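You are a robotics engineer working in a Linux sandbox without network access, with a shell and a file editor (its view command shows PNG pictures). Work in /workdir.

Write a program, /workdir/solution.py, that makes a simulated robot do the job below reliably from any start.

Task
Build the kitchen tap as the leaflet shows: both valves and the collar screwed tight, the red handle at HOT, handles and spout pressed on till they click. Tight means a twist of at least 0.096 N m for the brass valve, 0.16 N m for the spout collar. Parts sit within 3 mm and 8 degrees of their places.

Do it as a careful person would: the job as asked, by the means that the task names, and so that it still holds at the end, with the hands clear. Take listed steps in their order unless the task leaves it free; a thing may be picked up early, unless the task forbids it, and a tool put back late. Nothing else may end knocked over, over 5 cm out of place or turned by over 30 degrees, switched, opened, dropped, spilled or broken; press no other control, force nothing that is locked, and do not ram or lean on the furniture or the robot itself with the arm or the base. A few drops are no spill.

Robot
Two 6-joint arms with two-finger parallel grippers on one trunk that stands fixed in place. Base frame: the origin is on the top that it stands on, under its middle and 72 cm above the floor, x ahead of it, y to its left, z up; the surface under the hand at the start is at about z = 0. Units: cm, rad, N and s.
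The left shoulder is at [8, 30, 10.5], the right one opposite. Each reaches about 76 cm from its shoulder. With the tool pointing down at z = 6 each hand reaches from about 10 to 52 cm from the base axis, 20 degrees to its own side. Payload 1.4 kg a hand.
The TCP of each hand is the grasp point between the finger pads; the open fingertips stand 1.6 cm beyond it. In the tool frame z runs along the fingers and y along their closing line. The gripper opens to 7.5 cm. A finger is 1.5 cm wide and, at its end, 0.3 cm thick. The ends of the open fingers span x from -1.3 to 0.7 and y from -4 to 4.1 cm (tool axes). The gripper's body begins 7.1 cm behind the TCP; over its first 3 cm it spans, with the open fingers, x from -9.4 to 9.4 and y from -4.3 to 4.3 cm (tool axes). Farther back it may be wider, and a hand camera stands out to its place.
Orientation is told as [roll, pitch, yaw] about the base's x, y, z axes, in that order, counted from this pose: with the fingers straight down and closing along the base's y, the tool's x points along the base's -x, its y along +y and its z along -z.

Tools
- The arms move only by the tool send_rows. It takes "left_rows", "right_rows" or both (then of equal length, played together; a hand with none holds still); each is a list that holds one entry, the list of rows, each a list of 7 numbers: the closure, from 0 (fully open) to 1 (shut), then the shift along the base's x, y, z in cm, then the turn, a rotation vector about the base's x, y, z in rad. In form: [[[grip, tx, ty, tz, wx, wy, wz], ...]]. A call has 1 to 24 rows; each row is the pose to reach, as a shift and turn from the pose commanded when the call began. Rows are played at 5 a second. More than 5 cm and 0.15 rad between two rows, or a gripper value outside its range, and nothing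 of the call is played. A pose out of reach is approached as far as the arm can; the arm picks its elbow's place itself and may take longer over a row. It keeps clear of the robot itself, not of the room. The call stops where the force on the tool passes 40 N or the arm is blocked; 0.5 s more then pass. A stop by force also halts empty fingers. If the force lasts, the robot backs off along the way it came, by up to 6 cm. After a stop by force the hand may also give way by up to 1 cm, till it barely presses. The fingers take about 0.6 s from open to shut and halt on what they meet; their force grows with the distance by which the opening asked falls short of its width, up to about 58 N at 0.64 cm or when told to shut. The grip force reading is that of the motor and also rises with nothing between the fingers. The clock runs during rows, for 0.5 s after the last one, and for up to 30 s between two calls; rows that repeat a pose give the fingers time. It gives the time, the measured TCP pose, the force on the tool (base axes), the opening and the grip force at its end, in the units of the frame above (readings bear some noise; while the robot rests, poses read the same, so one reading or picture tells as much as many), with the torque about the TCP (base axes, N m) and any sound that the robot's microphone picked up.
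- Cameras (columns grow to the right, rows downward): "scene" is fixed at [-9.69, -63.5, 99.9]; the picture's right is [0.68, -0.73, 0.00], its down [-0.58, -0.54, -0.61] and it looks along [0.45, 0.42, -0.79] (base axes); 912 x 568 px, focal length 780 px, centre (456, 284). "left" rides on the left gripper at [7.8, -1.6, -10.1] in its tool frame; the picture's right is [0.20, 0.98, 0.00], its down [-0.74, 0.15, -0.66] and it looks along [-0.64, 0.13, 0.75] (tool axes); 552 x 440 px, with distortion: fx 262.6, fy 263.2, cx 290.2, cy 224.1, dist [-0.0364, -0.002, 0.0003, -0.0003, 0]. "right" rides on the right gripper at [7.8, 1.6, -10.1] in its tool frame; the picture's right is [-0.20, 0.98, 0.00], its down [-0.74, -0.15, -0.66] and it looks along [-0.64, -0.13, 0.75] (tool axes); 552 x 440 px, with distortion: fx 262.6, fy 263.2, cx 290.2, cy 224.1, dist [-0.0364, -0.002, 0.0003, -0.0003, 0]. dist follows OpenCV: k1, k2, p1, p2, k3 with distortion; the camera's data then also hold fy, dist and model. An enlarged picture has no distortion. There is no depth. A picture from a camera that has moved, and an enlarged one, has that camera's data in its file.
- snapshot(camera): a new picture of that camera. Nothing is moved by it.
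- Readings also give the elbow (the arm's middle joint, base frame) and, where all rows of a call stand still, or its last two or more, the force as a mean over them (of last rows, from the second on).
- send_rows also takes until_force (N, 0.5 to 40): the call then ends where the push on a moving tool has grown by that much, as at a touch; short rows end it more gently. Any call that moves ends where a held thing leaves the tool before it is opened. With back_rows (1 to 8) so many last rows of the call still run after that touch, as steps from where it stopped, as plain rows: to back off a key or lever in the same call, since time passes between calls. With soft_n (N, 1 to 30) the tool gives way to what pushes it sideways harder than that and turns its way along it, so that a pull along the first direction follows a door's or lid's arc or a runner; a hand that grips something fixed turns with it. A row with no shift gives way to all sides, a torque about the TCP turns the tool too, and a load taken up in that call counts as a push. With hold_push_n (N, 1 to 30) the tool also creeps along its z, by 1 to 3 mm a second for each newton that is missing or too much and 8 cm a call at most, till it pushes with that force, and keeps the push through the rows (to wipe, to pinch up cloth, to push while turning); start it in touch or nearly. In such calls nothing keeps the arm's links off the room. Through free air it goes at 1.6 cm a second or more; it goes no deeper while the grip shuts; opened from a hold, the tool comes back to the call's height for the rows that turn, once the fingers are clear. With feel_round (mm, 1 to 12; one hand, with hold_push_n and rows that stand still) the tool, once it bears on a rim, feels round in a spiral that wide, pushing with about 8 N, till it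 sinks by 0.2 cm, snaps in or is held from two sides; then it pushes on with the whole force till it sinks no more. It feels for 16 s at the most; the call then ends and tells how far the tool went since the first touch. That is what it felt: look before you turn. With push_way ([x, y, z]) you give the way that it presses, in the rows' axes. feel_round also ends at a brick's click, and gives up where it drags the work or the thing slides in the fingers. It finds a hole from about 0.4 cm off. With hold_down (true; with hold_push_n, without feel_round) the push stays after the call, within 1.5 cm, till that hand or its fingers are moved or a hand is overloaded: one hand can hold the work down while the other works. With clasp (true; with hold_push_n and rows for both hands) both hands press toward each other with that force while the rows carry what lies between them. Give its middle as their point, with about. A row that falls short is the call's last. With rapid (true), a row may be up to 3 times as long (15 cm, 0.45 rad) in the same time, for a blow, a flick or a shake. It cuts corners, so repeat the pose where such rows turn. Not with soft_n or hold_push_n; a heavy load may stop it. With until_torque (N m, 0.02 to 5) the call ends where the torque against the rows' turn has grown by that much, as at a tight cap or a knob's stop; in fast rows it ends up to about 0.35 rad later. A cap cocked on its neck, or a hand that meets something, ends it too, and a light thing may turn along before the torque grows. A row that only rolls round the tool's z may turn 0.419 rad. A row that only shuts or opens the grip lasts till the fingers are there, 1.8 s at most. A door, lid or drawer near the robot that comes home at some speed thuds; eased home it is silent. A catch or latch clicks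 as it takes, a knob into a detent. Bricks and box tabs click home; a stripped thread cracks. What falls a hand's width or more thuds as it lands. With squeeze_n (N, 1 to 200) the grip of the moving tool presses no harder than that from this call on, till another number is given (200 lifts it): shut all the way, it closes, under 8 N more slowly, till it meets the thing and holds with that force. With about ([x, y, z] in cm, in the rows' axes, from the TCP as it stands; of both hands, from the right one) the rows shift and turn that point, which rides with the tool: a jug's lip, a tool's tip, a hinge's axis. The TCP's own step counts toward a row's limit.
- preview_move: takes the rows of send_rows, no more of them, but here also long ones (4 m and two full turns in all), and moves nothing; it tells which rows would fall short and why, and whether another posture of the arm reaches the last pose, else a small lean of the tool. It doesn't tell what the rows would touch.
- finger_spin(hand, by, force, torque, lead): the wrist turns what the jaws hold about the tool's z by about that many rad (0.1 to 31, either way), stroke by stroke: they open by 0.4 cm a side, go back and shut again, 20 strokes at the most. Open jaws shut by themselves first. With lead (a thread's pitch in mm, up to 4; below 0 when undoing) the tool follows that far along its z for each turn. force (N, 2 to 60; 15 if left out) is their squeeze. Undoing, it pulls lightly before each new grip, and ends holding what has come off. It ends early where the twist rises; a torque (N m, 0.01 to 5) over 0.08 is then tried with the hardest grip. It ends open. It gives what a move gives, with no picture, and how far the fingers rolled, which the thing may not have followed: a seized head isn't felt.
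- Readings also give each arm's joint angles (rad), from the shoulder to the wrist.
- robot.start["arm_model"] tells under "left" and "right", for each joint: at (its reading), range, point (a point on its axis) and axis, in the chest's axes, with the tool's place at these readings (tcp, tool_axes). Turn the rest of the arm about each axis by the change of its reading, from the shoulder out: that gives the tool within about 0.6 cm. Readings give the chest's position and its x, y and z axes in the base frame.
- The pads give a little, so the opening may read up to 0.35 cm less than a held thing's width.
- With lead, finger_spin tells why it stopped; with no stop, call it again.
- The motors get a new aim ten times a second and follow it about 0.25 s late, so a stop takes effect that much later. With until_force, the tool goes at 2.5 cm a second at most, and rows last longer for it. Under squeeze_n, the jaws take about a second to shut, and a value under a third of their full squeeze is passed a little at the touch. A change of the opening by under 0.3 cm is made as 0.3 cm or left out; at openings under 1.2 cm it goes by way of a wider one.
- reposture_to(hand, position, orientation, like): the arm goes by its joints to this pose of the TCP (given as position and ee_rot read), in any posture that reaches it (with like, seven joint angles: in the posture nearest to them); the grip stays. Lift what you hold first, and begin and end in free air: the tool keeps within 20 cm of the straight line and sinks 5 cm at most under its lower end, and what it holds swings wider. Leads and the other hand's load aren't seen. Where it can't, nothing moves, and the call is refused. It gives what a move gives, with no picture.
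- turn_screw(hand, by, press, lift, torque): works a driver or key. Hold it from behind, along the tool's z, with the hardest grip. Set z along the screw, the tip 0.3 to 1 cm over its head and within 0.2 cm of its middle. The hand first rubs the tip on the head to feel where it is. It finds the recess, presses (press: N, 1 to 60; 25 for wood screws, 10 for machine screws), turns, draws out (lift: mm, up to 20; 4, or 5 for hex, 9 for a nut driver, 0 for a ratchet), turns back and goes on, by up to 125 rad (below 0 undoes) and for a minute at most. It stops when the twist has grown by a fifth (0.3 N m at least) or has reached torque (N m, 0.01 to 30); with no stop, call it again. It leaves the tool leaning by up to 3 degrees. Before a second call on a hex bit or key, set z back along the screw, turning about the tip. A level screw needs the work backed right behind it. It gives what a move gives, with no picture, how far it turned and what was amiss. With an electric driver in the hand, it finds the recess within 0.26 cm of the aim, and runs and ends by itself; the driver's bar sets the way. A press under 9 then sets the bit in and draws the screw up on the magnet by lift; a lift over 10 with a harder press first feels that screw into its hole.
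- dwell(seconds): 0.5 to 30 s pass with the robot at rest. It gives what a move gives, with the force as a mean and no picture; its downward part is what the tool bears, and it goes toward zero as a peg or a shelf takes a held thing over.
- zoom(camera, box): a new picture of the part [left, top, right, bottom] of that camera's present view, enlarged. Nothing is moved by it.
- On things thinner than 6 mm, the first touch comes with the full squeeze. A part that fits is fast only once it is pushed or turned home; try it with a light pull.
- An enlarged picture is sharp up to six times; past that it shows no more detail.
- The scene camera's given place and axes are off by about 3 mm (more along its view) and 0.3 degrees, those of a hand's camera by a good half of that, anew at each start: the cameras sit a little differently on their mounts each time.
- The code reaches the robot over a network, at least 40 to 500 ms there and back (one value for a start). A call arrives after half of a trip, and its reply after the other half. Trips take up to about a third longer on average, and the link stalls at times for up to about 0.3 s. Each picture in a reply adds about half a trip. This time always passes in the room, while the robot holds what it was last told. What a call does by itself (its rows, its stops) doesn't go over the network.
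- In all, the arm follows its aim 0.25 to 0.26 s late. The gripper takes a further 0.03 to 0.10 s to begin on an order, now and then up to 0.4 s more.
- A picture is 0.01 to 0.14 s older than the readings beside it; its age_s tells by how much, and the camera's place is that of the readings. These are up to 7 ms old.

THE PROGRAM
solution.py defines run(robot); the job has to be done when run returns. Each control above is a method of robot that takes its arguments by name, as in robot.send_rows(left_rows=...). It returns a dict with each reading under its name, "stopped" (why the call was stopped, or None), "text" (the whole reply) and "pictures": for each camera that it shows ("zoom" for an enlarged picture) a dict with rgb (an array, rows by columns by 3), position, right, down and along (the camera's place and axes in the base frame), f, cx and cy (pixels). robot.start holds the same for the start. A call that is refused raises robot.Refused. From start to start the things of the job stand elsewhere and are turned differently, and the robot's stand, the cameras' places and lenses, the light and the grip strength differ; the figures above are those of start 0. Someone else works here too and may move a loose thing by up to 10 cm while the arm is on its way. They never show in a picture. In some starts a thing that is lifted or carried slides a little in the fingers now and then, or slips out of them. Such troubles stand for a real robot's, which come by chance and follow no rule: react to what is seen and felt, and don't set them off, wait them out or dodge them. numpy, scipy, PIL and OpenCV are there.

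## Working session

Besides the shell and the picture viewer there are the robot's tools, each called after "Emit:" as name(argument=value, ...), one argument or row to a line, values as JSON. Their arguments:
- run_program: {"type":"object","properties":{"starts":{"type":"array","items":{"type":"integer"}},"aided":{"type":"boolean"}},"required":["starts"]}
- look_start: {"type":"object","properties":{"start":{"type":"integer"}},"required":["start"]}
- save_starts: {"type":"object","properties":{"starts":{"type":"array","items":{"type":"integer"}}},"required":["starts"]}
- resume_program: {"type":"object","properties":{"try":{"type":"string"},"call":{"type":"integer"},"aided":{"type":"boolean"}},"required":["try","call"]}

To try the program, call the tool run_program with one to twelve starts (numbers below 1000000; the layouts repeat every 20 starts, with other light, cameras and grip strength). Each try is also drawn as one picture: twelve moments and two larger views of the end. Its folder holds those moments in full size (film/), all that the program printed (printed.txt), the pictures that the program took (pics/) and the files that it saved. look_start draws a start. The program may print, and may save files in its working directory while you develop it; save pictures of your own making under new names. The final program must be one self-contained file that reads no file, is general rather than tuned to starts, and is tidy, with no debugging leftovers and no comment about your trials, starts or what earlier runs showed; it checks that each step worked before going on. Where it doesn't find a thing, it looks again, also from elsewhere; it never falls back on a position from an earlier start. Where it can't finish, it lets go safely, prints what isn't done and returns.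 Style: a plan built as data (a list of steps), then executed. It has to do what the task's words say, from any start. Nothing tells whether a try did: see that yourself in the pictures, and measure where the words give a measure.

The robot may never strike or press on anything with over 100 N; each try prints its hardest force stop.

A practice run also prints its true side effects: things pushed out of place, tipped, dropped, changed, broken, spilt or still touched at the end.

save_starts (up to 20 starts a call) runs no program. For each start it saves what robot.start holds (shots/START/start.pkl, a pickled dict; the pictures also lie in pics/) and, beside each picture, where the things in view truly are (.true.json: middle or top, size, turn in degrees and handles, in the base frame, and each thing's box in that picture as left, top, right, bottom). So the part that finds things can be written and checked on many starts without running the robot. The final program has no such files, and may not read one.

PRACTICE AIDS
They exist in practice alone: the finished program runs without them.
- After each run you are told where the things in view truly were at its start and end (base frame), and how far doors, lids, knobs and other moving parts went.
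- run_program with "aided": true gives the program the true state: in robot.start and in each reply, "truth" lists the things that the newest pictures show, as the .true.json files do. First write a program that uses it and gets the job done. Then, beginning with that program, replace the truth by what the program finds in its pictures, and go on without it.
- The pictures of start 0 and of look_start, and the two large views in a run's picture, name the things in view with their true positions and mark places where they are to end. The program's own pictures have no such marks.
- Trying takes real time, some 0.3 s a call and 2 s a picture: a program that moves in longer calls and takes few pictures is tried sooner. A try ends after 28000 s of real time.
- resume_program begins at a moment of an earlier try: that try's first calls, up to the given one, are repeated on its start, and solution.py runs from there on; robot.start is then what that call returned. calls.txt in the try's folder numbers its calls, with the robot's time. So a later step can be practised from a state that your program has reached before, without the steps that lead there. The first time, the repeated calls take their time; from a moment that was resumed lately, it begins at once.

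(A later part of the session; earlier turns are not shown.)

```bash
cd /workdir; cat src/50_bench.py
```

```text
# ---------------------------------------------------------------- the parts

@dataclass(frozen=True)
class Handling:
    """What a kind of part looks like, how it is held, and the heights of its foot on the tap."""
    colour: str  # None for bare metal and white
    period: float  # it looks the same after this turn
    width: float  # between the fingers
    height: float
    depth: float  # the fingertips reach this far past its top
    squeeze: float
    mouth: float  # here it meets the first thing on its way down
    let_go: float  # here it comes to rest
    home: float  # here it ends
    likeness: float = 0.4  # what fits its outline less than this is something else
    driven: float = None  # a tight part is pushed on to here before it is let go

    @property
    def slack(self):
        """If it stops this far short of its rest, it has still entered its socket."""
        return float(np.clip(0.3 * (self.mouth - self.let_go), 0.25, 0.5))


ROUND = 1 * DEG
HANDLING = {
    "valve": Handling("brass", 60 * DEG, HEX_FLATS, 5.4, 2.65, 25, BOSS, 8.15, 7.4),
    "shroud": Handling(None, ROUND, 4.0, 1.8, 1.2, 20, 11.2, BOSS - 0.1, BOSS),
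    "red handle": Handling("red", ROUND, 4.1, 3.05, 2.05, 25, 12.8, 11.65, 11.45),
    "blue handle": Handling("blue", ROUND, 4.1, 3.05, 2.05, 25, 12.8, 11.65, 11.45),
    "limiter": Handling("orange", ROUND, 2.2, 1.2, 0.55, 15, NIPPLE, NIPPLE - 0.5, DECK, likeness=0.52),
    "bush": Handling(None, ROUND, 2.3, 2.8, 1.1, 38, NIPPLE, NIPPLE - 0.3, 8.4, driven=9.7),
    "collar": Handling(None, ROUND, 3.8, 2.2, 1.4, 25, 11.2, 9.95, SHOULDER),
    "spout": Handling("pale brass", 360 * DEG, 2.0, 21.5, 1.9, 200, 11.6, 9.25, 8.6),
}
SPOUT_LYING = frame([[0, 0, 1], [1, 0, 0], [0, 1, 0]], (0, 0, BOARD + 2.2))  # on its cradles


@dataclass(eq=False)
class Part:
    kind: str
    pose: np.ndarray  # where it stands, or stood before it was taken
    socket: str = None  # where it has been put
    done: bool = False

    @property
    def shape(self):
        return SHAPES[self.kind]

    @property
    def how(self):
        return HANDLING[self.kind]

    @property
    def middle(self):
        return carry(self.pose, self.shape.middle)

    @property
    def watch_from(self):
        return 24 if self.kind == "spout" else 19


def ready_poses(kind):
    """The shape by which a kind of part is found, and the ways in which it may lie ready."""
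    if kind == "spout":
        return SPOUT_FOOT, [upright(0, 0, 0, yaw * DEG) @ SPOUT_LYING for yaw in range(0, 360, 15)]
    return SHAPES[kind], [upright(0, 0, BOARD, yaw * DEG) for yaw in ((0, 20, 40) if kind == "valve" else (0,))]


def fit_standing(view, part, guess, lean, shift, others):
    """Fits a part that stands free near a guessed pose. Gives its pose and score, which is 0 if it isn't there."""
    step, count = {"valve": (20 * DEG, 1), "spout": (4 * DEG, 6)}.get(part.kind, (lean, 0))
    middle = carry(guess, part.shape.middle)
    starts = [turned(guess, k * step * UP, middle) for k in sorted(range(-count, count + 1), key=abs)]
    pose, score = fit([view], part.shape, guess, np.array([lean, lean, step]), shift, others=others, starts=starts)
    twist = yaw_of(inv(guess) @ pose)
    there = score > 0.38 and contrast(view, part.shape, pose, others) > 0.08
    return pose @ upright(0, 0, 0, wrap(twist, part.how.period) - twist), score * there


# ---------------------------------------------------------------- knowing what stands where

# distance from the arm's foot, bearing towards the other arm (degrees), height, tilt (degrees)
LOOKOUTS = [(22, 45, 22, 24), (18, 10, 18, 5), (18, 60, 18, 5), (36, 28, 24, 22), (18, -45, 18, 5), (32, 0, 22, 18)]
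FAR_LOOKOUT = (22, 45, 22, 36)


class Bench:
    """Keeps track of the tap, the parts and the hands, and moves the hands among them."""

    def __init__(self, robot):
        self.hands = [Hand(robot, "left"), Hand(robot, "right")]
        self.tap = None
        self.parts = []

    def other(self, hand):
        return self.hands[hand is self.hands[0]]

    def nearest_hand(self, point):
        return min(self.hands, key=lambda hand: norm(point[:2] - hand.arm.base))

    def seat(self, socket, height, yaw=0.0):
        return self.tap @ upright(0, SOCKETS[socket], height, yaw)

    def assembly(self):
        """The shape of the tap as far as it is built."""
        shape = TAP
        for part in self.parts:
            if part.done and part.kind != "limiter":
                shape = shape.joined(part.shape, inv(self.tap) @ part.pose)
        return shape

    def placed(self, parts):
        held = {hand.part: hand.load for hand in self.hands if hand.part}
        return [(part.shape, held.get(part, part.pose)) for part in parts]

    def things(self, but=None):
        """The shapes and poses of all that is known."""
        return [(TAP, self.tap)] * (self.tap is not None) + self.placed(p for p in self.parts if p is not but)

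    # -- travelling

    def gap(self, points, but=None):
        """The least distance of the points from all that is known."""
        feet = [(ARM_FOOT, upright(*hand.arm.base, 0)) for hand in self.hands]
        gaps = [shape.gap(carry(inv(at), points)) for shape, at in self.things(but) + feet]
        return min(*gaps, points[:, 2].min() - BOARD + 1.0)

    def clearance(self, pose, width, but=None):
        return self.gap(carry(pose, gripper_points(width)), but)

    def strain(self, hand, poses, width, part):
        """How ill these poses suit a hand: near the ends of its joints, or near things other than the part."""
        return (40 * max(0, 0.1 - min(map(hand.margin, poses))) +
                3 * max(0, 1.5 - min(self.clearance(pose, width, part) for pose in poses)))

    def route(self, hand, goal, points):
        """The lowest way up, across and down to the goal on which the points (tool frame) stay clear."""
        def room(poses):
            return min(self.gap(carry(pose, points), hand.part) for pose in poses)

        line = [between(hand.pose, goal, share) for share in np.linspace(0, 1, 13)]
        for top in np.arange(min(hand.pose[2, 3], goal[2, 3]), 42):
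            across = [raised(pose, max(0, top - pose[2, 3])) for pose in line]
            if room(across[1:-1]) > 2.5 or top > 30:
                across = [hand.within_reach(pose) for pose in across]
                if room(across[1:-1]) > min(2.0, (44 - top) / 4):
                    up = [hand.within_reach(between(hand.pose, across[0], share)) for share in (0.33, 0.67)]
                    return up + across
        raise Trouble(f"there is no free way for the {hand.side} hand")

    def travel(self, hand, goal, width=None):
        points = gripper_points(max(hand.width, width or 0))
        if hand.part:
            points = np.vstack([points, carry(hand.hold, hand.part.shape.rims())])
        for _ in range(3):
            if hand.glide(*self.route(hand, goal, points), pace=3.0) or norm(hand.pose[:2, 3] - goal[:2, 3]) < 3:
                hand.glide(goal, pace=1.5, width=width)
                return
        raise Trouble(f"the {hand.side} hand does not get to its goal")

    def park(self, hand):
        side = np.sign(hand.arm.base[1])
        goal = frame(tool_axes(side * 25 * DEG, 20 * DEG), (*hand.arm.base + (20, side * 9), 20))
        if norm(hand.pose[:3, 3] - goal[:3, 3]) > 4:
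            self.travel(hand, goal, OPEN)

    def go_to_lookout(self, hand, distance, inward, height, tilt):
        """Takes the hand's camera to a place with a wide view, if there is room."""
        bearing = -np.sign(hand.arm.base[1]) * inward * DEG
        place = hand.arm.base + distance * np.array([np.cos(bearing), np.sin(bearing)])
        goal = hand.within_reach(frame(tool_axes(bearing, tilt * DEG), (*place, height)))
        room = self.clearance(goal, OPEN) > 2.5
        if room and norm(hand.pose[:3, 3] - goal[:3, 3]) > 3:
            self.travel(hand, goal, OPEN)
        return room

    # -- where the hands truly are

    def look(self, hand, box):
        view, other = hand.look(box), self.other(hand)
        view.strangers.append((other.pose, other.width))
        return view

    def anchor(self, hand, box, turn, shift):
        """Finds out where the hand truly is, from the tap in its picture. Gives that view, or None."""
        view, shape = self.look(hand, box), self.assembly()
        others = self.placed(part for part in self.parts if not part.done)
        if len(view.outline(shape, self.tap, others)[0]) < 80:
            return None
        pose, score = fit([view], shape, self.tap, turn, shift, hand.pose[:3, 3], others)
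        if score < 0.52:  # it may be farther off than was thought
            middle = carry(self.tap, shape.middle)
            sight = unit(middle - view.eye)
            starts = [shifted(turned(self.tap, roll * DEG * sight, middle), depth * sight)
                      for roll, depth in product((0, -4, 4, -8, 8), (0, -1.2, 1.2))]
            farther, better = fit([view], shape, self.tap, 4 * DEG, 1.0, hand.pose[:3, 3], others, starts)
            if better > score + 0.04:
                pose, score = farther, better
        if score < 0.43:
            return None
        hand.correct(self.tap @ inv(pose), [view])
        return view

    def get_bearings(self, hand, box=MEDIUM, turn=2.5 * DEG, shift=0.5):
        """Like anchor, but it tries again with a wider look."""
        view = self.anchor(hand, box, turn, shift)
        if not view and self.anchor(hand, WIDE, 4 * DEG, 0.8):
            view = self.anchor(hand, box, 1.5 * DEG, 0.3)
        hand.lost = not view
        if hand.lost:
            raise Trouble(f"the {hand.side} camera does not find the tap")
        return view

    def watch(self, watcher, point, distance=19, heading=None):
        """Brings a free hand's camera to look at a point on the tap from the side."""
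        if heading is None:
            heading = watcher.arm.bearing(point) - np.sign(watcher.arm.base[1]) * 20 * DEG
        place = point + rot(heading * UP) @ (-distance, 0, 12)
        self.travel(watcher, watcher.within_reach(frame(tool_axes(heading, 34 * DEG), place)), OPEN)
        self.get_bearings(watcher, watcher.box_round(point, 15.0), 3 * DEG)

    # -- finding the tap and the parts

    def face_tap(self, hand):
        """Has the hand watch its own end of the tap."""
        ends = [self.seat(socket, BOSS + 3)[:3, 3] for socket in SOCKETS]
        self.watch(hand, min(ends, key=lambda end: norm(end[:2] - hand.arm.base)))

    def hunt_tap(self, hand):
        """Looks for the tap from one place after another."""
        shape = self.assembly()
        for place in [FAR_LOOKOUT] + LOOKOUTS:
            if self.go_to_lookout(hand, *place):
                pose, score = max((spot_tap(self.look(hand, box), shape) for box in TILES), key=lambda found: found[1])
                if score > 0.48:
                    if self.tap is None:
                        self.tap = turned(pose, swing(pose[:3, 2], UP), hand.pose[:3, 3])
                        self.tap[2, 3] = 0.0
                    hand.correct(self.tap @ inv(pose))
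                    return
        raise Trouble(f"the {hand.side} camera finds no tap body")

    def find_tap(self):
        """Finds the tap, the yardstick for both hands, and sets it where their readings agree best."""
        for hand in self.hands:
            if hand.lost:
                self.hunt_tap(hand)
            self.face_tap(hand)
        read, true = (np.array([getattr(hand, name)[:3, 3] for hand in self.hands]) * (1, 1, 0) for name in ("read", "pose"))
        change = turned(frame(place=(read - true).mean(0)), swing(true[0] - true[1], read[0] - read[1]), read.mean(0))
        self.tap = change @ self.tap
        for hand in self.hands:
            hand.correct(change)
        for part in self.parts:
            part.pose = change @ part.pose

    def search(self, kinds):
        """Looks round from one place after another till there is a part for each of these kinds."""
        for place, hand in product(LOOKOUTS, self.hands):
            if not Counter(kinds) - Counter(part.kind for part in self.parts):
                break
            if self.go_to_lookout(hand, *place):
                self.scan(hand)

    def near_board(self, points):
        """Which points lie over the kit board, on which the tap stands, or close to it."""
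        return (np.abs(carry(inv(self.tap), points)[..., :2] - BOARD_MIDDLE) < BOARD_SIZE / 2 + 5).all(-1)

    def scan(self, hand):
        """Takes in the loose parts that this hand's camera sees on its side of the board."""
        def is_new(point):
            own, far = (norm(point[:2] - h.arm.base) for h in (hand, self.other(hand)))
            known = [carry(part.pose, ready_poses(part.kind)[0].middle) for part in self.parts]
            return own < far + 8 and self.near_board(point) and all(norm((point - other)[:2]) > 2.2 for other in known)

        wide = self.anchor(hand, WIDE, 3 * DEG, 0.6) or self.look(hand, WIDE)
        others, hints, seen = self.things(), [], []
        for view, (kind, how) in product([self.look(hand, box) for box in TILES], HANDLING.items()):
            shape, rests = ready_poses(kind)
            poses = spot(view, shape, rests, how.colour, others, self.near_board)
            hints += [(kind, pose, carry(pose, shape.middle)) for pose in poses]
        for _, _, place in hints:
            if is_new(place) and all(norm(place - other) > 2.2 for other in seen):
                seen.append(place)
                guesses = [(kind, pose) for kind, pose, near in hints if norm(near - place) <= 2.2]
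                part = self.identify(self.look(hand, hand.box_round(place, 5.0)), wide, place, guesses, others)
                if part and is_new(carry(part.pose, ready_poses(part.kind)[0].middle)):
                    self.parts.append(part)

    def identify(self, view, wide, place, guesses, others):
        """The part that best explains a close view of a place, or None."""
        options = [(0.0, None)]
        for kind, how in HANDLING.items():
            shape, rests = ready_poses(kind)
            height = carry(rests[0], shape.middle)[2]
            starts = [pose for name, pose in guesses if name == kind]
            if kind != "spout":
                starts += [put_on_level(view, shape, shifted(rest, place - carry(rest, shape.middle)), height) for rest in rests]
            colours = (how.colour, None) if how.colour == "blue" else (how.colour,)  # glare can wash the blue out
            if starts and any(has_colour(view, shape, starts[0], colour) for colour in colours):
                pose, score = fit([view], shape, starts[0], np.array([2, 2, 20]) * DEG, 0.5, others=others, starts=starts)
                clear = contrast(view, shape, pose, others)
                merit = (score + clear - 0.5) * len(view.outline(shape, pose, others)[0]) ** 0.5
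                pose = levelled(put_on_level(view, shape, pose, height), rests[0], shape.middle)
                if kind == "spout":
                    pose = self.spout_from_foot(wide, pose, others)
                if score > how.likeness and clear > 0.15 and pose is not None:
                    options.append((merit, Part(kind, pose)))
        return max(options, key=lambda option: option[0])[1]

    @staticmethod
    def spout_from_foot(view, foot, others):
        """The pose of the lying spout, whose bend may run to either side of its foot, or None."""
        poses = [turned(foot @ upright(0, 0, 0, flip), yaw * DEG * UP, foot[:3, 3])
                 for flip in (0, np.pi) for yaw in range(-8, 9, 2)]
        glints, pose = max(((contrast(view, SPOUT_GLINTS, pose, others), pose) for pose in poses), key=lambda o: o[0])
        return pose if glints > 0.28 else None

    # -- measuring a part

    def sight(self, hand, part, lean, shift, drop=0.0):
        """The pose at which a standing part is seen, or None. It may have sunk by as much as drop."""
        view = self.look(hand, hand.box_round(part.middle, part.shape.size + 3 * max(0, shift - 0.3)))
        guesses = [raised(part.pose, -sunk) for sunk in np.linspace(0, drop, int(drop / 0.35) + 1)]
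        pose, score = max((fit_standing(view, part, guess, lean, shift, self.things(part)) for guess in guesses),
                          key=lambda found: found[1])
        return pose if score else None

    def locate(self, hand, part, lean=1.5 * DEG, shift=0.3):
        """Finds a loose part anew. As it rests on the level, it also tells the hand's height and lean."""
        pose = self.sight(hand, part, lean, shift)
        if pose is None:
            raise Trouble(f"the {part.kind} is not where it was")
        part.pose = levelled(pose, part.pose, part.shape.middle)
        hand.correct(part.pose @ inv(pose))

    def follow(self, hand, part, drop=0.0):
        """Finds how high a part stands in its socket and how it is turned. Gives its height over home."""
        pose = self.sight(hand, part, 1.0 * DEG, 0.25, drop)
        if pose is None:
            raise Trouble(f"the {part.kind} is not seen in its socket")
        seen = carry(pose, part.shape.middle) - part.shape.middle
        part.pose = self.seat(part.socket, seen[2], yaw_of(inv(self.tap) @ pose))
        hand.correct(frame(place=part.pose[:3, 3] - seen))
        return seen[2] - part.how.home

    def follow_spout(self, part, hands, lean):
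        """Finds how the spout leans and is turned in its socket, where it has play."""
        views = [self.get_bearings(hand, hand.box_round(carry(part.pose, (-5, 0, 7)), 18), 1 * DEG, 0.3) for hand in hands]
        pose, score = fit_pivoting(views, part.shape, part.pose, self.seat(part.socket, NIPPLE)[:3, 3],
                                   np.array([lean, lean, 6 * DEG]), np.array([0.1, 0.1, 0.3]), self.things(part))
        if score < 0.38:
            raise Trouble("the spout is not seen in its socket")
        part.pose = pose

    def fit_hold(self, hand, views):
        """Measures how the part sits in the fingers, where it may have slid."""
        part = hand.part
        if not hand.holding:
            raise Trouble(f"the {part.kind} is not in the fingers")
        pivot, others = hand.pose[:3, 3], self.things(part)
        pose, score = fit(views, part.shape, hand.load, 1.5 * DEG, 0.2, pivot, others)
        starts = [turned(hand.load, a * DEG * hand.pose[:3, 1], pivot) for a in (0, -8, 8)]
        slid, better = fit(views, part.shape, hand.load, 6 * DEG, 0.5, pivot, others, starts)
        if better > score + 0.06:
            pose, score = slid, better
        if score < 0.3:
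            raise Trouble(f"the {part.kind} sits amiss in the fingers")
        hand.hold = inv(hand.pose) @ pose

    def check_hold(self, hand):
        self.fit_hold(hand, [self.look(hand, WIDE if hand.part.kind == "spout" else CLOSE)])

    def cross_check(self, hand):
        """Measures the held part against the tap with both cameras; one alone misjudges its distance."""
        watcher, tall = self.other(hand), hand.part.kind == "spout"
        own = self.get_bearings(hand, WIDE if tall else MEDIUM, 2 * DEG, 0.4)
        box = watcher.box_round(hand.load[:3, 3] + (6 if tall else -1) * UP, 20 if tall else 7.5)
        self.fit_hold(hand, [self.get_bearings(watcher, box, 0.3 * DEG, 0.2), own])
```

```bash
cd /workdir; cat src/60_job.py
```

```text
# ---------------------------------------------------------------- building

def grasp_on(part, yaw, tilt):
    """The hand's pose for holding a standing part from above, as near this heading as its flats allow."""
    yaw += wrap(yaw_of(part.pose) + 30 * DEG - yaw, part.how.period)
    axes = tool_axes(yaw, tilt)
    tips = rot(yaw * UP) @ (0.5 * np.sin(tilt), 0, part.how.height - part.how.depth + 0.7 * np.sin(tilt))
    return frame(axes, part.pose[:3, 3] + tips - TIP * axes[:, 2])


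def spout_grasp(height, heading, tilt):
    """The hand's pose, in the spout's frame, for holding it by its stem from the side."""
    axes = tool_axes(heading * DEG, tilt * DEG)
    return frame(axes, height * UP - (TIP - 0.9) * axes[:, 2])


def bend_grasp(tilt):
    """The hand's pose, in the spout's frame, for holding it near the top of its bend."""
    axes = tool_axes(0, tilt * DEG)
    return frame(axes, SPOUT_BEND[15] + axes @ (0.5, 0, -0.2))


class Job(Bench):
    """The skills that the plan is made of."""

    # -- choosing a grasp

    def best_grasp(self, hand, part, lift, tilt, width):
        """The least strain with which the part can be held where it stands and higher up, and that grasp."""
        bearing = hand.arm.bearing(part.pose[:3, 3])
        best = np.inf, None
        for aside in sorted(range(-75, 76, 15), key=abs):
            grasp = grasp_on(part, bearing + aside * DEG, tilt)
            cost = abs(wrap(yaw_of(grasp) - bearing)) / (90 * DEG)
            if cost < best[0]:
                cost += self.strain(hand, [grasp, raised(grasp, lift)], width, part)
                best = min(best, (cost, grasp), key=lambda option: option[0])
        return best

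    def plan_carry(self, part, socket):
        """The hand, its grasp in the part's frame, and the part's turn at the socket."""
        how, options = part.how, []
        if part.kind == "spout":  # held across its bend, it can only go in swivelled to one side
            for hand, side in product(self.hands, (1, -1)):
                grasp, yaw = spout_grasp(6.7, -80 * side, 76), 65 * side * DEG
                poses = [part.pose @ grasp, self.seat(socket, how.let_go, yaw) @ grasp]
                options.append((self.strain(hand, poses, how.width + 1.4, part), hand, grasp, yaw))
        else:
            for hand in self.hands:
                for tilt in np.arange(12, 50, 4) * DEG:
                    cost, pick = self.best_grasp(hand, part, how.depth + 1.5, tilt, how.width + 2.2)
                    there = Part(part.kind, self.seat(socket, how.let_go))
                    more, place = self.best_grasp(hand, there, how.mouth + 2 - how.let_go, tilt, how.width + 1.4)
                    grasp = inv(part.pose) @ pick
                    yaw = yaw_of(inv(self.tap) @ place @ inv(grasp))
                    options.append((cost + more + tilt / (15 * DEG), hand, grasp, yaw))
                    if cost + more < 0.4:
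                        break
        return min(options, key=lambda option: option[0])[1:]

    # -- taking and putting

    def take(self, hand, part, grasp):
        how = part.how
        self.park(self.other(hand))
        self.travel(hand, backed(part.pose @ grasp, how.depth + 2.8), how.width + 2.2)
        self.locate(hand, part, 3 * DEG, 1.3)
        hand.settle(backed(part.pose @ grasp, how.depth + 0.9), FINGERTIPS, 0.25, 0.5)
        self.locate(hand, part)
        hand.nudge(backed(part.pose @ grasp, 0.7), 0.3)
        for _ in range(2):
            self.locate(hand, part)
            hand.settle(part.pose @ grasp, FINGERTIPS, 0.08, 0.1)
        hand.part, hand.hold, hand.error_at_source = part, inv(hand.pose) @ part.pose, (hand.twist, hand.shift)
        hand.grip(how.squeeze)
        if hand.width > how.width + 0.35:
            raise Trouble(f"the fingers have caught the {part.kind} amiss")
        self.check_hold(hand)
        hand.nudge(raised(hand.pose, 3.0))
        self.check_hold(hand)

    def line_up(self, hand, goal):
        """Brings the held part to a pose over its socket."""
        for attempt in range(7):
            self.cross_check(hand)
            miss = goal[:3, 3] - hand.load[:3, 3]
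            if norm(miss[:2]) < 0.08 + 0.02 * attempt and abs(miss[2]) < 0.6 and lean_of(hand.load) < 1.8 * DEG:
                return
            keep_height = max(0, -miss[2]) * (norm(miss[:2]) > 0.5)
            hand.settle(raised(goal, keep_height) @ inv(hand.hold), hand.hold[:3, 3], 0.06, 0.55)
        if norm(miss[:2]) > 0.3:
            raise Trouble(f"the {hand.part.kind} does not line up with its socket")

    def lower(self, hand, goal):
        """Lets the held part down to the goal. Gives how far above it the part came to a stop."""
        free, radius = hand.lag[2], 0.0
        for _ in range(40):
            miss = goal[:3, 3] - hand.load[:3, 3]
            if miss[2] > -0.08:
                break
            if hand.lag[2] > free - 1.1:
                aside = np.clip(0.7 * miss[:2], -0.1, 0.1) * (radius == 0)
                hand.nudge(shifted(hand.pose, (*aside, max(miss[2] - 0.08, -0.4))), 0.12)
            elif radius < (0.7 if -miss[2] > hand.part.how.slack else 0.3 * (not hand.part.how.driven)):
                radius = max(0.25, radius + 0.12)  # it may stand on a rim
                hand.circle(radius)
            else:
                break
        return -miss[2]

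    def drive(self, hand, goal):
        """Pushes the held part on into its tight socket."""
        for force in range(8, 33, 3):
            above = hand.load[2, 3] - goal[2, 3]
            if above < 0 or not hand.push(raised(goal, above) @ inv(hand.hold), force):
                break

    def release(self, hand):
        """Opens the fingers round a part that rests."""
        hand.relax()
        hand.spread(hand.part.how.width + 1.4)
        hand.part = hand.hold = None

    def withdraw(self, hand, part):
        if part.kind == "spout":
            hand.nudge(backed(hand.pose, 4.0), 1.0)
            away = backed(hand.pose, 3.0)
            hand.glide(turned(away, 25 * DEG * away[:3, 1], carry(away, FINGERTIPS)), pace=1.0)
        else:
            hand.nudge(backed(hand.pose, part.how.depth + 1.8), 1.0)

    def put(self, part, socket):
        """Takes a loose part and sets it into a socket."""
        how = part.how
        hand, grasp, yaw = self.plan_carry(part, socket)
        self.take(hand, part, grasp)
        above, rest = self.seat(socket, how.mouth + 0.8, yaw), self.seat(socket, how.let_go, yaw)
        self.travel(hand, raised(above, 2.0) @ inv(hand.hold))
        self.watch(self.other(hand), above[:3, 3], part.watch_from)
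        for attempt in range(4):
            self.line_up(hand, above)
            if self.lower(hand, rest) < how.slack and (attempt > 1 or self.sits_true(hand, rest)):
                break
            hand.relax()
            hand.nudge(raised(hand.pose, above[2, 3] + 0.4 - hand.load[2, 3]), 0.3)
        else:
            raise Trouble(f"the {part.kind} does not enter its socket")
        if how.driven:
            self.drive(hand, self.seat(socket, how.driven, yaw))
        part.pose, part.socket = self.seat(socket, hand.load[2, 3], yaw_of(inv(self.tap) @ hand.load)), socket
        self.release(hand)
        if part.kind != "limiter" and self.follow(hand, part) + how.home > how.let_go + how.slack + 0.1:
            raise Trouble(f"the {part.kind} stands too high in its socket")
        self.withdraw(hand, part)

    def sits_true(self, hand, rest):
        """Whether both cameras see the held part down in the middle of its socket."""
        self.cross_check(hand)
        miss = hand.load[:3, 3] - rest[:3, 3]
        return norm(miss[:2]) < 0.25 and miss[2] < hand.part.how.slack + 0.1 and lean_of(hand.load) < 5 * DEG

    def approach(self, hand, part, pose, width):
        """Brings a hand to a part in its socket and looks how that stands."""
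        self.park(self.other(hand))
        self.travel(hand, pose, width)
        self.get_bearings(hand)
        return self.follow(hand, part)

    # -- screwing

    def screw(self, part, pitch, twist):
        """Turns the part home stroke by stroke, and then on till the wrist gives by this twist."""
        hand, tilt, width = self.nearest_hand(part.middle), 15 * DEG, part.how.width + 1.7
        bearing = hand.arm.bearing(part.middle)
        self.approach(hand, part, backed(grasp_on(part, bearing, tilt), part.how.depth + 1.8), width)
        hand.settle(backed(grasp_on(part, bearing, tilt), part.how.depth + 0.6), FINGERTIPS, 0.2, 0.5)
        hand.settle(backed(grasp_on(part, bearing, tilt), 0.5), FINGERTIPS, 0.2, 0.3)
        jams = 0
        for stroke in range(30):
            if stroke % 3 == 0:
                self.follow(hand, part)
            first = grasp_on(part, bearing + 52 * DEG, tilt)
            back = wrap(yaw_of(first) - bearing) - wrap(yaw_of(hand.pose) - bearing)
            hand.play([hand.aim_for(turned(first, -a * UP, part.middle)) for a in np.linspace(back, 0, 17)[1:]])
            hand.settle(first, FINGERTIPS, 0.15, 0.15)
            hand.grip(part.how.squeeze)
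            if hand.width < part.how.width - 0.5:
                raise Trouble(f"the {part.kind} is not between the fingers")
            axis = carry(hand.aim @ inv(hand.pose), part.middle)
            rows = [raised(turned(hand.aim, -a * UP, axis), -pitch * a / (2 * np.pi)) for a in np.arange(1, 17) * 7.5 * DEG]
            before = yaw_of(hand.pose)
            stopped = "torque" in (hand.send(rows, until_torque=0.15) or "")
            tight = stopped and part.pose[2, 3] < part.how.home + 0.35 and self.tighten(hand, axis, twist)
            angle = wrap(before - yaw_of(hand.pose))
            part.pose = raised(turned(part.pose, -angle * UP, part.middle), -pitch * angle / (2 * np.pi))
            hand.spread(width)
            if stopped:
                hand.relax()
                self.get_bearings(hand, MEDIUM, 1.5 * DEG, 0.3)
                if self.follow(hand, part) < 0.2 and tight:
                    self.withdraw(hand, part)
                    return
                jams += 1
                if jams > 4:
                    break
        raise Trouble(f"the {part.kind} does not screw home")

    @staticmethod
    def tighten(hand, axis, twist):
        hand.grip(200)
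        for _ in range(30):
            hand.play([turned(hand.aim, -1.0 * DEG * UP, axis)])
            if -hand.lag[3] > twist:
                return True
        return False

    # -- pressing

    def press(self, part, point, dip, clicks):
        """Presses the part home with a point (tool x) of the shut fingertips, which dip so far into it."""
        hand, how, point = self.nearest_hand(part.middle), part.how, np.array([point, 0, TIP])
        axes = tool_axes(hand.arm.bearing(part.middle), 20 * DEG)

        def over(height):
            return frame(axes, part.pose[:3, 3] + (how.height + height) * UP - axes @ point)

        self.approach(hand, part, over(2.5), 0)
        for most in (28, 33, 38):
            hand.settle(over(0.8), point, 0.15, 0.3)
            way = self.follow(hand, part)
            hand.settle(over(0.5), point, 0.08, 0.3)
            hand.nudge(over(0.1 - dip), 0.2)
            base = over(-0.5 * way - dip)
            for force in range(8, most + 1, 5):
                if self.clicked or not hand.push(base, force):
                    break
            hand.glide(base, pace=1.0)
            hand.glide(over(2.5 - 0.5 * way), pace=0.8)
            self.get_bearings(hand, MEDIUM, 1.5 * DEG, 0.3)
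            if self.follow(hand, part, max(way, 0)) < 0.2 and (self.clicked or not clicks):
                return
        raise Trouble(f"the {part.kind} does not press home")

    @property
    def clicked(self):
        return any(hand.clicked for hand in self.hands)

    def swivel_and_press(self, part):
        """Turns the spout to the front while it is still loose, and presses it in there."""
        how, front = part.how, self.seat(part.socket, min(part.pose[2, 3], part.how.let_go))
        places = [raised(pose, height) for pose in (part.pose, front) for height in (0, 3)]
        hand, grasp = min(product(self.hands, map(bend_grasp, (52, 56, 60))),
                          key=lambda o: self.strain(o[0], [place @ o[1] for place in places], OPEN, part))
        watcher = self.other(hand)
        self.watch(hand, front[:3, 3] + 3 * UP, part.watch_from)
        self.watch(watcher, carry(front, (-8, 0, 3)), 20, yaw_of(front) - np.sign(watcher.arm.base[1]) * 35 * DEG)
        self.follow_spout(part, self.hands, 3 * DEG)
        if not self.clicked:
            self.travel(hand, raised(part.pose @ grasp, 4.0), 6.0)
            hand.settle(part.pose @ grasp, FINGERTIPS, 0.3, 0.3)
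            hand.part, hand.hold = part, inv(hand.pose) @ part.pose
            hand.grip(how.squeeze)
            if not hand.holding:
                raise Trouble("the spout is not between the fingers")
            yaws = np.linspace(yaw_of(inv(self.tap) @ part.pose), 0, 20)
            for share in (yaws[:1], yaws[1:]):
                hand.play([hand.aim_for(self.seat(part.socket, front[2, 3], yaw) @ inv(hand.hold)) for yaw in share], 0.4)
            self.press_held(hand, part)
            self.release(hand)
            hand.nudge(hand.within_reach(raised(hand.pose, 4.0)), 1.0)
            part.pose = self.seat(part.socket, how.home if self.clicked else part.pose[2, 3])
            self.follow_spout(part, [watcher], 1 * DEG if self.clicked else 3 * DEG)
        if part.pose[2, 3] > how.home + 0.3 or not self.clicked:
            raise Trouble("the spout does not click home")
        if abs(yaw_of(inv(self.tap) @ part.pose)) > 8 * DEG:
            raise Trouble("the spout does not point to the front")

    def press_held(self, hand, part):
        """Presses the held spout towards its foot, harder and harder, and keeps it upright and to the front."""
        force, tries = 0, 0
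        while not self.clicked and force < 32:
            part.pose = self.seat(part.socket, part.how.home + 0.25)
            self.follow_spout(part, [self.other(hand)], 1.5 * DEG)
            hand.correct(part.pose @ inv(hand.load))
            miss, tries = abs(yaw_of(inv(self.tap) @ part.pose)), tries + 1
            more = 3.5 * (miss < 1.0 * DEG and lean_of(part.pose) < 2.5 * DEG or tries > 3)
            if more and miss > 4 * DEG:
                raise Trouble("the spout does not swivel to the front")
            part.pose = self.seat(part.socket, part.pose[2, 3])
            aim = hand.aim_for(between(hand.pose, part.pose @ inv(hand.hold), 0.8))
            if not hand.bear(hand.arm.pushing(aim, more * unit(part.pose[:3, 3] - hand.pose[:3, 3]))):
                break
            force, tries = force + more, tries * (not more)

    # -- parts that only drop into place

    def check_seated(self, part):
        if part.pose[2, 3] > part.how.home + 0.25:
            self.press(part, 0.55, 0.0, False)

    def peek(self, part):
        """Whether the limiter lies in the middle socket, whose bore it then turns far redder than its rim."""
        hand = self.nearest_hand(part.middle)
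        bearing = hand.arm.bearing(part.middle)
        self.park(self.other(hand))
        place = self.seat(part.socket, 17)[:3, 3] + rot(bearing * UP) @ (4, 0, 0)
        self.travel(hand, hand.within_reach(frame(tool_axes(bearing, 12 * DEG), place)), OPEN)
        self.get_bearings(hand, WIDE)
        mouth = self.seat(part.socket, NIPPLE)
        view = self.look(hand, hand.box_round(mouth[:3, 3], 4.0))
        return redness(view, mouth, (0.2, 0.4, 0.6, 0.8, 1.0)) > 1.5 * redness(view, mouth, (1.3, 1.38))

    def check_sunk(self, part):
        if not self.peek(part):
            raise Trouble("the limiter is not seen in its socket")

    # -- doing a step, and getting out of trouble

    def prepare(self):
        for hand in self.hands:
            hand.find_fingers()
            hand.glide(hand.within_reach(shifted(hand.pose, 6 * unit(np.r_[hand.arm.base - hand.pose[:2, 3], 0]) + 9 * UP)))

    def perform(self, step, kinds):
        """Does what is left to do of a step; kinds are those of the whole plan."""
        if any(hand.lost for hand in self.hands):
            self.find_tap()
        part = next((p for p in self.parts if (p.kind, p.socket) == (step.kind, step.socket)), None)
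        if part is None:
            if all(p.socket or p.kind != step.kind for p in self.parts):
                self.search(kinds)
            loose = [p for p in self.parts if p.kind == step.kind and not p.socket]
            if not loose:
                raise Trouble(f"no {step.kind} is found")
            part = min(loose, key=lambda p: norm(p.middle - self.seat(step.socket, 0)[:3, 3]))
            for hand in self.hands:
                hand.clicked = False
            self.put(part, step.socket)
        step.finish(self, part, *step.settings)
        part.pose, part.done = self.seat(step.socket, part.how.home, yaw_of(inv(self.tap) @ part.pose)), True

    def put_back(self, hand):
        """Sets the held part down where it was taken."""
        hand.nudge(raised(hand.pose, 3.5))
        hand.twist, hand.shift = hand.error_at_source
        self.travel(hand, raised(hand.part.pose, 3.0) @ inv(hand.hold))
        hand.settle(raised(hand.part.pose, 2.0) @ inv(hand.hold), hand.hold[:3, 3], 0.06, 0.4)
        self.lower(hand, hand.part.pose)

    def free_hands(self):
        """Empties both hands without dropping anything, and takes them out of the way."""
        for hand in self.hands:
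            hand.relax()
        for hand in sorted(self.hands, key=lambda hand: hand.part is not None):
            if hand.holding and not hand.part.socket and norm((hand.load - hand.part.pose)[:3, 3]) > 0.8:
                self.put_back(hand)
            if hand.part:
                self.release(hand)
            elif hand.width > 1.0:
                hand.spread(hand.width + 1.2)
            if self.clearance(hand.pose, hand.width) < 3.0:
                hand.nudge(backed(hand.pose, 5.0), 1.0)
            self.park(hand)

    def review(self, step, thorough):
        """Forgets where the step's part was (if thorough, all loose ones), and looks whether it is in its socket."""
        how = HANDLING[step.kind]
        known = [part for part in self.parts if part.socket and not part.done]
        self.parts = [part for part in self.parts if part.done or not (thorough or part.kind == step.kind)]
        self.find_tap()
        if step.kind == "limiter":
            part = Part(step.kind, self.seat(step.socket, how.home), step.socket)
            if self.peek(part):
                self.parts.append(part)
            return
        for part in known:
            hand = self.nearest_hand(part.middle)
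            self.parts.append(part)
            self.watch(hand, part.pose[:3, 3] + 2 * UP, part.watch_from)
            pose = self.sight(hand, part, 2 * DEG, 0.5, max(0, part.pose[2, 3] - how.home))
            if pose is None:
                self.parts.remove(part)
            elif pose[2, 3] > how.let_go + how.slack + 0.1:
                part.pose, part.socket = levelled(pose, raised(part.pose, pose[2, 3] - part.pose[2, 3]), part.shape.middle), None
```

```bash
cd /workdir; ls runs | tail -15; ls runs/028_start39 | head -20; cat dev/pr.sh dev/f.sh; cat dev/hooks.py | head -150
```

```text
025_start24
026_start22
027_start22
028_start32
028_start33
028_start34
028_start35
028_start36
028_start37
028_start38
028_start39
028_start40
028_start41
028_start42
028_start43
calls.txt
dbg.pkl
film
film.png
log.txt
pics
printed.txt
solution.py
#!/bin/bash
# pr.sh run [grep -v pattern] [width]
cat /workdir/runs/$1*/log.txt | grep -v "${2:-zzzz}" | sed 's/ lag \(\[[^]]*\]\) \[[^]]*\]/ lag \1/; s/  */ /g; s/\[ /[/g; s/ \]/]/g' | cut -c1-${3:-200}
#!/bin/bash
sed 's/true (\[\([^]]*\)\], /true \1 (/; s/send_rows: //; s/foot \[[^]]*\]//' | grep -v "route\|stops so far'\]\|stops so far: .'\]\|head pan" | cut -c1-${1:-150}


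# ================= development hooks (not part of the final program)
import pickle, time, traceback
np.set_printoptions(precision=2, suppress=True, linewidth=200)
DBG = dict(fits=[], calls=0, log=[], last=None, verbose=False, truth={}, depth=0, marks={})
_LOG = []
_print = print
def print(*a):
    t = ' '.join(map(str, a)); _LOG.append(t)
    if t.startswith(('!!!!', 'LEFT')): _print(t[:230])
def shape_name(s):
    if s.middle == TAP.middle: return 'tap'
    return 'foot' if s is SPOUT_FOOT else next((k for k, v in SHAPES.items() if v is s), 'other')
class Spy:
    def __init__(s, robot): s._r = robot; s.start = robot.start; s.Refused = robot.Refused
    def __getattr__(s, name):
        f = getattr(s._r, name)
        def call(**kw):
            r = f(**kw); DBG['calls'] += 1; DBG['last'] = r
            for p in r.get('pictures', {}).values(): p['call'] = DBG['calls']
            DBG['log'].append((DBG['calls'], name, kw, {k: v for k, v in r.items() if k not in ('pictures',)}))
            extra = [l for l in r['text'].split('\n') if not l.startswith(('time_s', 'head pan', 'stops so far', 'left_', 'right_', 'chest', 'left joints', 'right joints'))] if name != 'zoom' else [l for l in r['text'].split('\n') if 'heard' in l]
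            if extra or r.get('stopped'): print(f"   [{DBG['calls']}] {name}:", r.get('stopped'), extra)
            return r
        return call
_vinit = View.__init__
def _vi(self, picture, *a, **k):
    _vinit(self, picture, *a, **k); self.call = picture.get('call'); DBG['view'] = self
View.__init__ = _vi
_fit = fit
def fit(views, shape, guess, turn_spread, shift_spread, pivot=None, others=(), starts=None):
    pose, score = _fit(views, shape, guess, turn_spread, shift_spread, pivot, others, starts)
    c = contrast(views[0], shape, pose, others)
    DBG['fits'].append(dict(views=[dict(call=v.call, f=v.focal, c=v.centre, camera=v.camera, tool=v.tool, width=v.width, strangers=v.strangers) for v in views],
        shape=shape_name(shape), guess=guess, turn=turn_spread, shift=shift_spread, pivot=pivot, others=[(shape_name(s), p) for s, p in others], starts=starts, pose=pose, score=score, contrast=c))
    m = shape.middle if pivot is None else carry(inv(guess), pivot)
    print(f"   fit#{len(DBG['fits'])-1} {[v.call for v in views]} {shape_name(shape)} {score:.2f} c{c:.2f} n{len(views[0].outline(shape, pose, others)[0])} d={carry(pose,m)-carry(guess,m)} rot={rotvec(pose@inv(guess))/DEG}")
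    return pose, score
def plain(o, memo):
    if isinstance(o, Spy): return ('#robot',)
    if isinstance(o, Shape): return ('#shape', shape_name(o))
    if isinstance(o, View): return None
    if isinstance(o, dict): return {k: plain(v, memo) for k, v in o.items() if k not in ('pictures', 'truth')}
    if isinstance(o, (list, tuple)): return type(o)(plain(v, memo) for v in o)
    if type(o).__name__ in globals() and hasattr(o, '__dict__') and not callable(o):
        if id(o) in memo: return ('#ref', id(o))
        memo[id(o)] = 1
        return ('#obj', type(o).__name__, id(o), plain(o.__dict__, memo))
    return o
def unplain(o, robot, memo):
    if isinstance(o, tuple) and o and isinstance(o[0], str) and o[0].startswith('#'):
        if o[0] == '#robot': return robot
        if o[0] == '#shape': return TAP if o[1] == 'tap' else SHAPES[o[1]]
        if o[0] == '#ref': return memo[o[1]]
        x = object.__new__(globals()[o[1]]); memo[o[2]] = x; x.__dict__.update(unplain(o[3], robot, memo)); return x
    if isinstance(o, dict): return {k: unplain(v, robot, memo) for k, v in o.items()}
    if isinstance(o, (list, tuple)): return type(o)(unplain(v, robot, memo) for v in o)
    return o
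def checkpoint(name, state):
    while name in DBG['marks']: name += '+'
    DBG['marks'][name] = (DBG['calls'], pickle.dumps(plain(state, {}))); print(f"== mark {name} at call {DBG['calls']}")
def restored(robot):
    import base64
    if not RESUME: return None
    DBG['calls'] = RESUME[1]; DBG['last'] = robot.start
    return unplain(pickle.loads(base64.b64decode(RESUME[2])), robot, {})
def st(h, tag=''):
    print(f"[{DBG['calls']}] {tag} | {h.side[0]} tcp {h.pose[:3,3]} yaw {yaw_of(h.pose)/DEG:.1f} lag {h.aim[:3,3]-h.read[:3,3]} {rotvec(h.aim[:3,:3]@h.read[:3,:3].T)/DEG} F {h.force} w {h.width}")
def dump():
    open('log.txt', 'w').write('\n'.join(_LOG) + '\n')
    pickle.dump(dict(fits=DBG['fits'], log=DBG['log'], marks=DBG['marks'], peeks=DBG.get('peeks')), open('dbg.pkl', 'wb'))
def truth(name):
    for _, _, _, r in DBG['log'][:-6:-1]:
        t = r.get('truth', [])
        t = [(x['centre'], x.get('yaw'), x.get('tilt')) for x in (t.get('things', []) if isinstance(t, dict) else t) if name in x['name']]
        if t: return t
    return []
def near(pose, kind):
    c = carry(pose, [0, 0, HANDLING[kind].height / 2]) if kind != 'spout' else carry(pose, [-6.45, 0, 10.75])
    ts = truth({'valve': 'brass', 'red handle': 'red tap', 'blue handle': 'blue tap', 'spout': 'swan'}.get(kind, kind))
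    tap = truth('tap body')
    if tap and DBG.get('job') and DBG['job'].tap is not None and abs(tap[0][1] + 90) < .6:
        DBG['world'] = upright(*tap[0][0][:2], 0) @ inv(DBG['job'].tap)
    W = DBG.get('world', np.eye(4)); c = carry(W, c)
    s = f"{kind} est {c} lean {lean_of(pose)/DEG:.1f}" + (f" yaw {yaw_of(W @ pose)/DEG:.1f}" if kind == 'spout' else '')
    return s + (f" true {min(ts, key=lambda t: norm(t[0] - c))}" if ts else '')
def after(cls, name, report):
    old = getattr(cls, name); static = isinstance(cls.__dict__.get(name), staticmethod)
    def new(*a, **k):
        r = old(*a, **k); report(r, *a, **k); return r
    setattr(cls, name, staticmethod(new) if static else new)
def _parts(job):
    for p in job.parts:
        if not p.done: print('   known', near(p.pose, p.kind))
after(Bench, 'find_tap', lambda r, j: print('tap', j.tap[:3, 3], yaw_of(j.tap) / DEG, [(h.shift, rotvec(h.twist) / DEG, h.mount_error) for h in j.hands]))
after(Bench, 'search', lambda r, j, k: _parts(j))
after(Bench, 'identify', lambda r, j, v, w, place, g, o: print('  identify', place, [k for k, _ in g], '->', r and r.kind))
after(Bench, 'spout_from_foot', lambda r, v, f, o: print('  glints', [round(max(contrast(v, SPOUT_GLINTS, turned(f @ upright(0, 0, 0, flip), yaw * DEG * UP, f[:3, 3]), o) for yaw in range(-8, 9, 2)), 2) for flip in (0, np.pi)]))
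after(Bench, 'locate', lambda r, j, h, p, *a: st(h, ' locate ' + near(p.pose, p.kind)))
after(Bench, 'follow', lambda r, j, h, p, *a: st(h, f' follow {r:.2f} ' + near(p.pose, p.kind)))
after(Bench, 'fit_hold', lambda r, j, h, v: st(h, f' hold{len(v)} foot {h.load[:3,3]} ' + near(h.load, h.part.kind)))
after(Job, 'plan_carry', lambda r, j, p, s: print('plan', p.kind, s, r[0].side, 'tilt', round(180 - lean_of(p.pose @ r[1]) / DEG), 'pick', round(yaw_of(p.pose @ r[1]) / DEG), 'place', round(yaw_of(j.seat(s, 0, r[2]) @ r[1]) / DEG)))
after(Job, 'lower', lambda r, j, h, g: st(h, f'lowered short {r:.2f} {h.load[:2,3]-g[:2,3]}'))
after(Job, 'tighten', lambda r, h, a, t: st(h, f'tighten {r} T {DBG["last"][h.side + "_torque"]}'))
after(Job, 'peek', lambda r, j, p: print('peek', r, near(p.pose, p.kind)))
after(Job, 'sits_true', lambda r, j, h, g: print(f'sits_true {r} {h.part.kind} {h.load[:3,3]-g[:3,3]} lean {lean_of(h.load)/DEG:.1f}'))
after(Bench, 'follow_spout', lambda r, j, p, hs, l: print(f"[{DBG['calls']}] spout", near(p.pose, p.kind), f'z {p.pose[2,3]:.2f}', rotvec(inv(j.tap) @ p.pose) / DEG))
after(Hand, 'bear', lambda r, h, a: st(h, f' bear {r}' + (f' foot {h.load[2,3]:.2f}' if h.part else '')))
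_among = fit_pivoting
def fit_pivoting(views, shape, guess, pivot, turn, shift, others):
    pose, score = _among(views, shape, guess, pivot, turn, shift, others)
    DBG['fits'].append(dict(views=[dict(call=v.call, f=v.focal, c=v.centre, camera=v.camera, tool=v.tool, width=v.width, strangers=v.strangers) for v in views],
        shape=shape_name(shape), guess=guess, spread=(pivot, turn, shift), among=True, tap=DBG['job'].tap, truth=truth('swan'), world=DBG.get('world'), others=[(shape_name(s), p) for s, p in others], pose=pose, score=score, contrast=contrast(views[0], shape, pose, others)))
    print(f"   fit#{len(DBG['fits'])-1} {[v.call for v in views]} among {score:.2f}")
    return pose, score
after(Hand, 'circle', lambda r, h, a: st(h, f' circle {a:.2f} foot {h.load[:3,3]}'))
after(Bench, 'route', lambda r, j, h, g, p: print(f'   route {h.side[0]} {h.pose[:3,3].round()} -> {g[:3,3].round()} top {max(q[2,3] for q in r):.0f} gap {min(j.gap(carry(q, p), h.part) for q in r[3:-1]):.1f}') if max(q[2,3] for q in r) > 27 else None)
after(Hand, 'push', lambda r, h, p, f: _LOG.__setitem__(-1, _LOG[-1].replace('bear', f'push {f}')))
after(Job, 'put', lambda r, j, p, s: checkpoint(f'{sum(q.done for q in j.parts)}p', j))
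_perform = Job.perform
def _perf(job, step, kinds):
    DBG['job'] = job; n = sum(q.done for q in job.parts); checkpoint(str(n), job); print('#### step', n, step)
    try: _perform(job, step, kinds)
    except Exception as e:
        checkpoint(f'{n}x', job); print('!!!! trouble', repr(e), [f'{f.name}:{f.lineno}' for f in traceback.extract_tb(e.__traceback__) if f.name != 'new'][1:]); raise
Job.perform = _perf
def dev_run(robot, last=10, attempts=5, empty_peek=False):
    global ATTEMPTS
    ATTEMPTS = attempts; robot = Spy(robot); troubles = (Trouble, robot.Refused)
    try:
        job = restored(robot)
        if not job: job = Job(robot); job.prepare()
        DBG['job'] = job; first = sum(p.done for p in job.parts)
        kinds = [s.kind for s in PLAN]
        if empty_peek: job.find_tap(); job.peek(Part('limiter', job.seat('middle', DECK), 'middle'))
        perform = job.perform
        class Plan(list): pass
        Job.perform = lambda j, step, k: _perf(j, step, kinds)
        if RESUME and 'x' in RESUME[0]: job.free_hands(); job.review(PLAN[first], False)
        left = execute(job, PLAN[first:last], troubles)
        checkpoint('end', job)
        if last == 10: job.free_hands()
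        print('LEFT', [str(s) for s in left])
    finally: dump()
```

```bash
cd /workdir; for d in runs/028_*; do echo "== $d"; cat $d/printed.txt | tail -6 | cut -c1-200; done
```

```text
== runs/028_start32
LEFT []
== runs/028_start33
LEFT []
== runs/028_start34
LEFT []
== runs/028_start35
LEFT []
== runs/028_start36
LEFT []
== runs/028_start37
LEFT []
== runs/028_start38
LEFT []
== runs/028_start39
!!!! trouble Trouble('the right camera does not find the tap') ['perform:1597', 'put:1400', 'line_up:1344', 'cross_check:1257', 'get_bearings:1089']
!!!! trouble Trouble('the spout is not where it was') ['perform:1597', 'put:1395', 'take:1328', 'locate:1211']
LEFT []
== runs/028_start40
!!!! trouble Trouble('the collar is not where it was') ['perform:1597', 'put:1395', 'take:1326', 'locate:1211']
LEFT []
== runs/028_start41
LEFT []
== runs/028_start42
!!!! trouble Trouble('the collar is not where it was') ['perform:1597', 'put:1395', 'take:1326', 'locate:1211']
LEFT []
== runs/028_start43
!!!! trouble Trouble('the red handle is not where it was') ['perform:1597', 'put:1395', 'take:1326', 'locate:1211']
LEFT []
```

```bash
cd /workdir; for d in runs/028_*; do echo "== $d sits_true T/F: $(grep -c 'sits_true True' $d/log.txt)/$(grep -c 'sits_true False' $d/log.txt) circles $(grep -c ' circle ' $d/log.txt) snaps $(grep -c 'snap' $d/log.txt) heard: $(grep -o "heard[^']*" $d/log.txt | sort | uniq -c | tr '\n' ';' | cut -c1-200)"; grep "tighten\|^peek" $d/log.txt | sed 's/ |.*//' | tr '\n' ';' | cut -c1-330; echo; done
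```

```text
== runs/028_start32 sits_true T/F: 10/0 circles 2 snaps 3 heard:       3 heard: snap;
[220] tighten True T [0.04, 0.05, 0.57];[371] tighten True T [0.11, -0.44, 0.56];peek True limiter est [36.5  -3.9  10.89] lean 0.0 true ([36.6, -3.9, 7.8], -106.0, 0);[935] tighten True T [0.04, -0.07, 0.74];

== runs/028_start33 sits_true T/F: 10/0 circles 2 snaps 3 heard:       3 heard: snap;
[230] tighten True T [0.38, -0.16, 0.54];[385] tighten True T [0.06, -0.2, 0.47];peek True limiter est [36.5  -3.9  10.84] lean 0.0 true ([36.6, -3.9, 7.8], -107.0, 0);[964] tighten True T [0.85, -0.42, 0.69];

== runs/028_start34 sits_true T/F: 10/0 circles 5 snaps 3 heard:       3 heard: snap;
[255] tighten True T [-0.02, 0.02, 0.4];[413] tighten True T [0.01, -0.13, 0.49];peek True limiter est [36.5  -4.1  10.91] lean 0.0 true ([36.5, -4.1, 7.8], -102.0, 0);[934] tighten True T [-1.02, 0.26, 0.37];

== runs/028_start35 sits_true T/F: 10/0 circles 6 snaps 3 heard:       3 heard: snap;
[222] tighten True T [0.06, -0.01, 0.49];[384] tighten True T [0.01, -0.07, 0.45];peek True limiter est [36.8  -4.2  10.78] lean 0.0 true ([36.7, -4.2, 7.8], -99.0, 0);[920] tighten True T [0.09, 0.04, 0.61];

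== runs/028_start36 sits_true T/F: 10/0 circles 2 snaps 3 heard:       3 heard: snap;
[207] tighten True T [0.07, -0.07, 0.42];[369] tighten True T [-0.05, -0.05, 0.51];peek True limiter est [36.5  -4.1  10.98] lean 0.0 true ([36.5, -4.1, 7.8], -110.0, 0);[936] tighten True T [0.29, -0.34, 0.58];

== runs/028_start37 sits_true T/F: 10/0 circles 0 snaps 3 heard:       3 heard: snap;
[213] tighten True T [0.29, -0.08, 0.51];[369] tighten True T [-0.06, -0.1, 0.45];peek True limiter est [36.5  -4.   10.74] lean 0.0 true ([36.4, -4.0, 7.8], -108.0, 0);[910] tighten True T [0.39, -0.17, 0.67];

== runs/028_start38 sits_true T/F: 10/0 circles 1 snaps 3 heard:       3 heard: snap;
[224] tighten True T [-0.06, 0.13, 0.62];[389] tighten True T [-0.06, -0.12, 0.48];peek True limiter est [36.5  -4.   10.78] lean 0.0 true ([36.4, -4.0, 7.8], -107.0, 0);[887] tighten True T [0.05, -0.11, 0.54];

== runs/028_start39 sits_true T/F: 10/0 circles 2 snaps 3 heard:       3 heard: snap;
[245] tighten True T [0.38, -0.08, 0.55];[390] tighten True T [-0.05, -0.13, 0.5];peek True limiter est [36.5  -4.   10.81] lean 0.0 true ([36.5, -4.0, 7.8], -107.0, 0);[1018] tighten True T [0.54, -0.04, 0.63];

== runs/028_start40 sits_true T/F: 10/0 circles 3 snaps 3 heard:       3 heard: snap;
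[212] tighten True T [0.4, -0.09, 0.56];[361] tighten True T [0.07, -0.41, 0.49];peek True limiter est [36.4  -3.9  10.95] lean 0.0 true ([36.4, -3.9, 7.8], -103.0, 0);[967] tighten True T [0.76, -0.27, 0.69];

== runs/028_start41 sits_true T/F: 10/0 circles 3 snaps 3 heard:       3 heard: snap;
[224] tighten True T [-0.03, 0.1, 0.42];[386] tighten True T [0.06, 0.1, 0.53];peek True limiter est [36.5  -4.   10.96] lean 0.0 true ([36.5, -4.0, 7.8], -110.0, 0);[910] tighten True T [-0.93, 0.37, 0.31];

== runs/028_start42 sits_true T/F: 10/0 circles 2 snaps 3 heard:       3 heard: snap;
[214] tighten True T [0.38, -0.06, 0.44];[361] tighten True T [0.04, 0.06, 0.47];peek True limiter est [36.5  -4.   11.02] lean 0.0 true ([36.5, -4.0, 7.8], -106.0, 0);[884] tighten True T [0.37, 0.04, 0.56];

== runs/028_start43 sits_true T/F: 10/0 circles 2 snaps 3 heard:       3 heard: snap;
[218] tighten True T [0.0, 0.14, 0.65];[365] tighten True T [-0.03, -0.07, 0.47];peek True limiter est [36.5  -4.   10.99] lean 0.0 true ([36.6, -4.0, 7.8], -111.0, 0);[908] tighten True T [-0.61, 0.33, 0.47];
```

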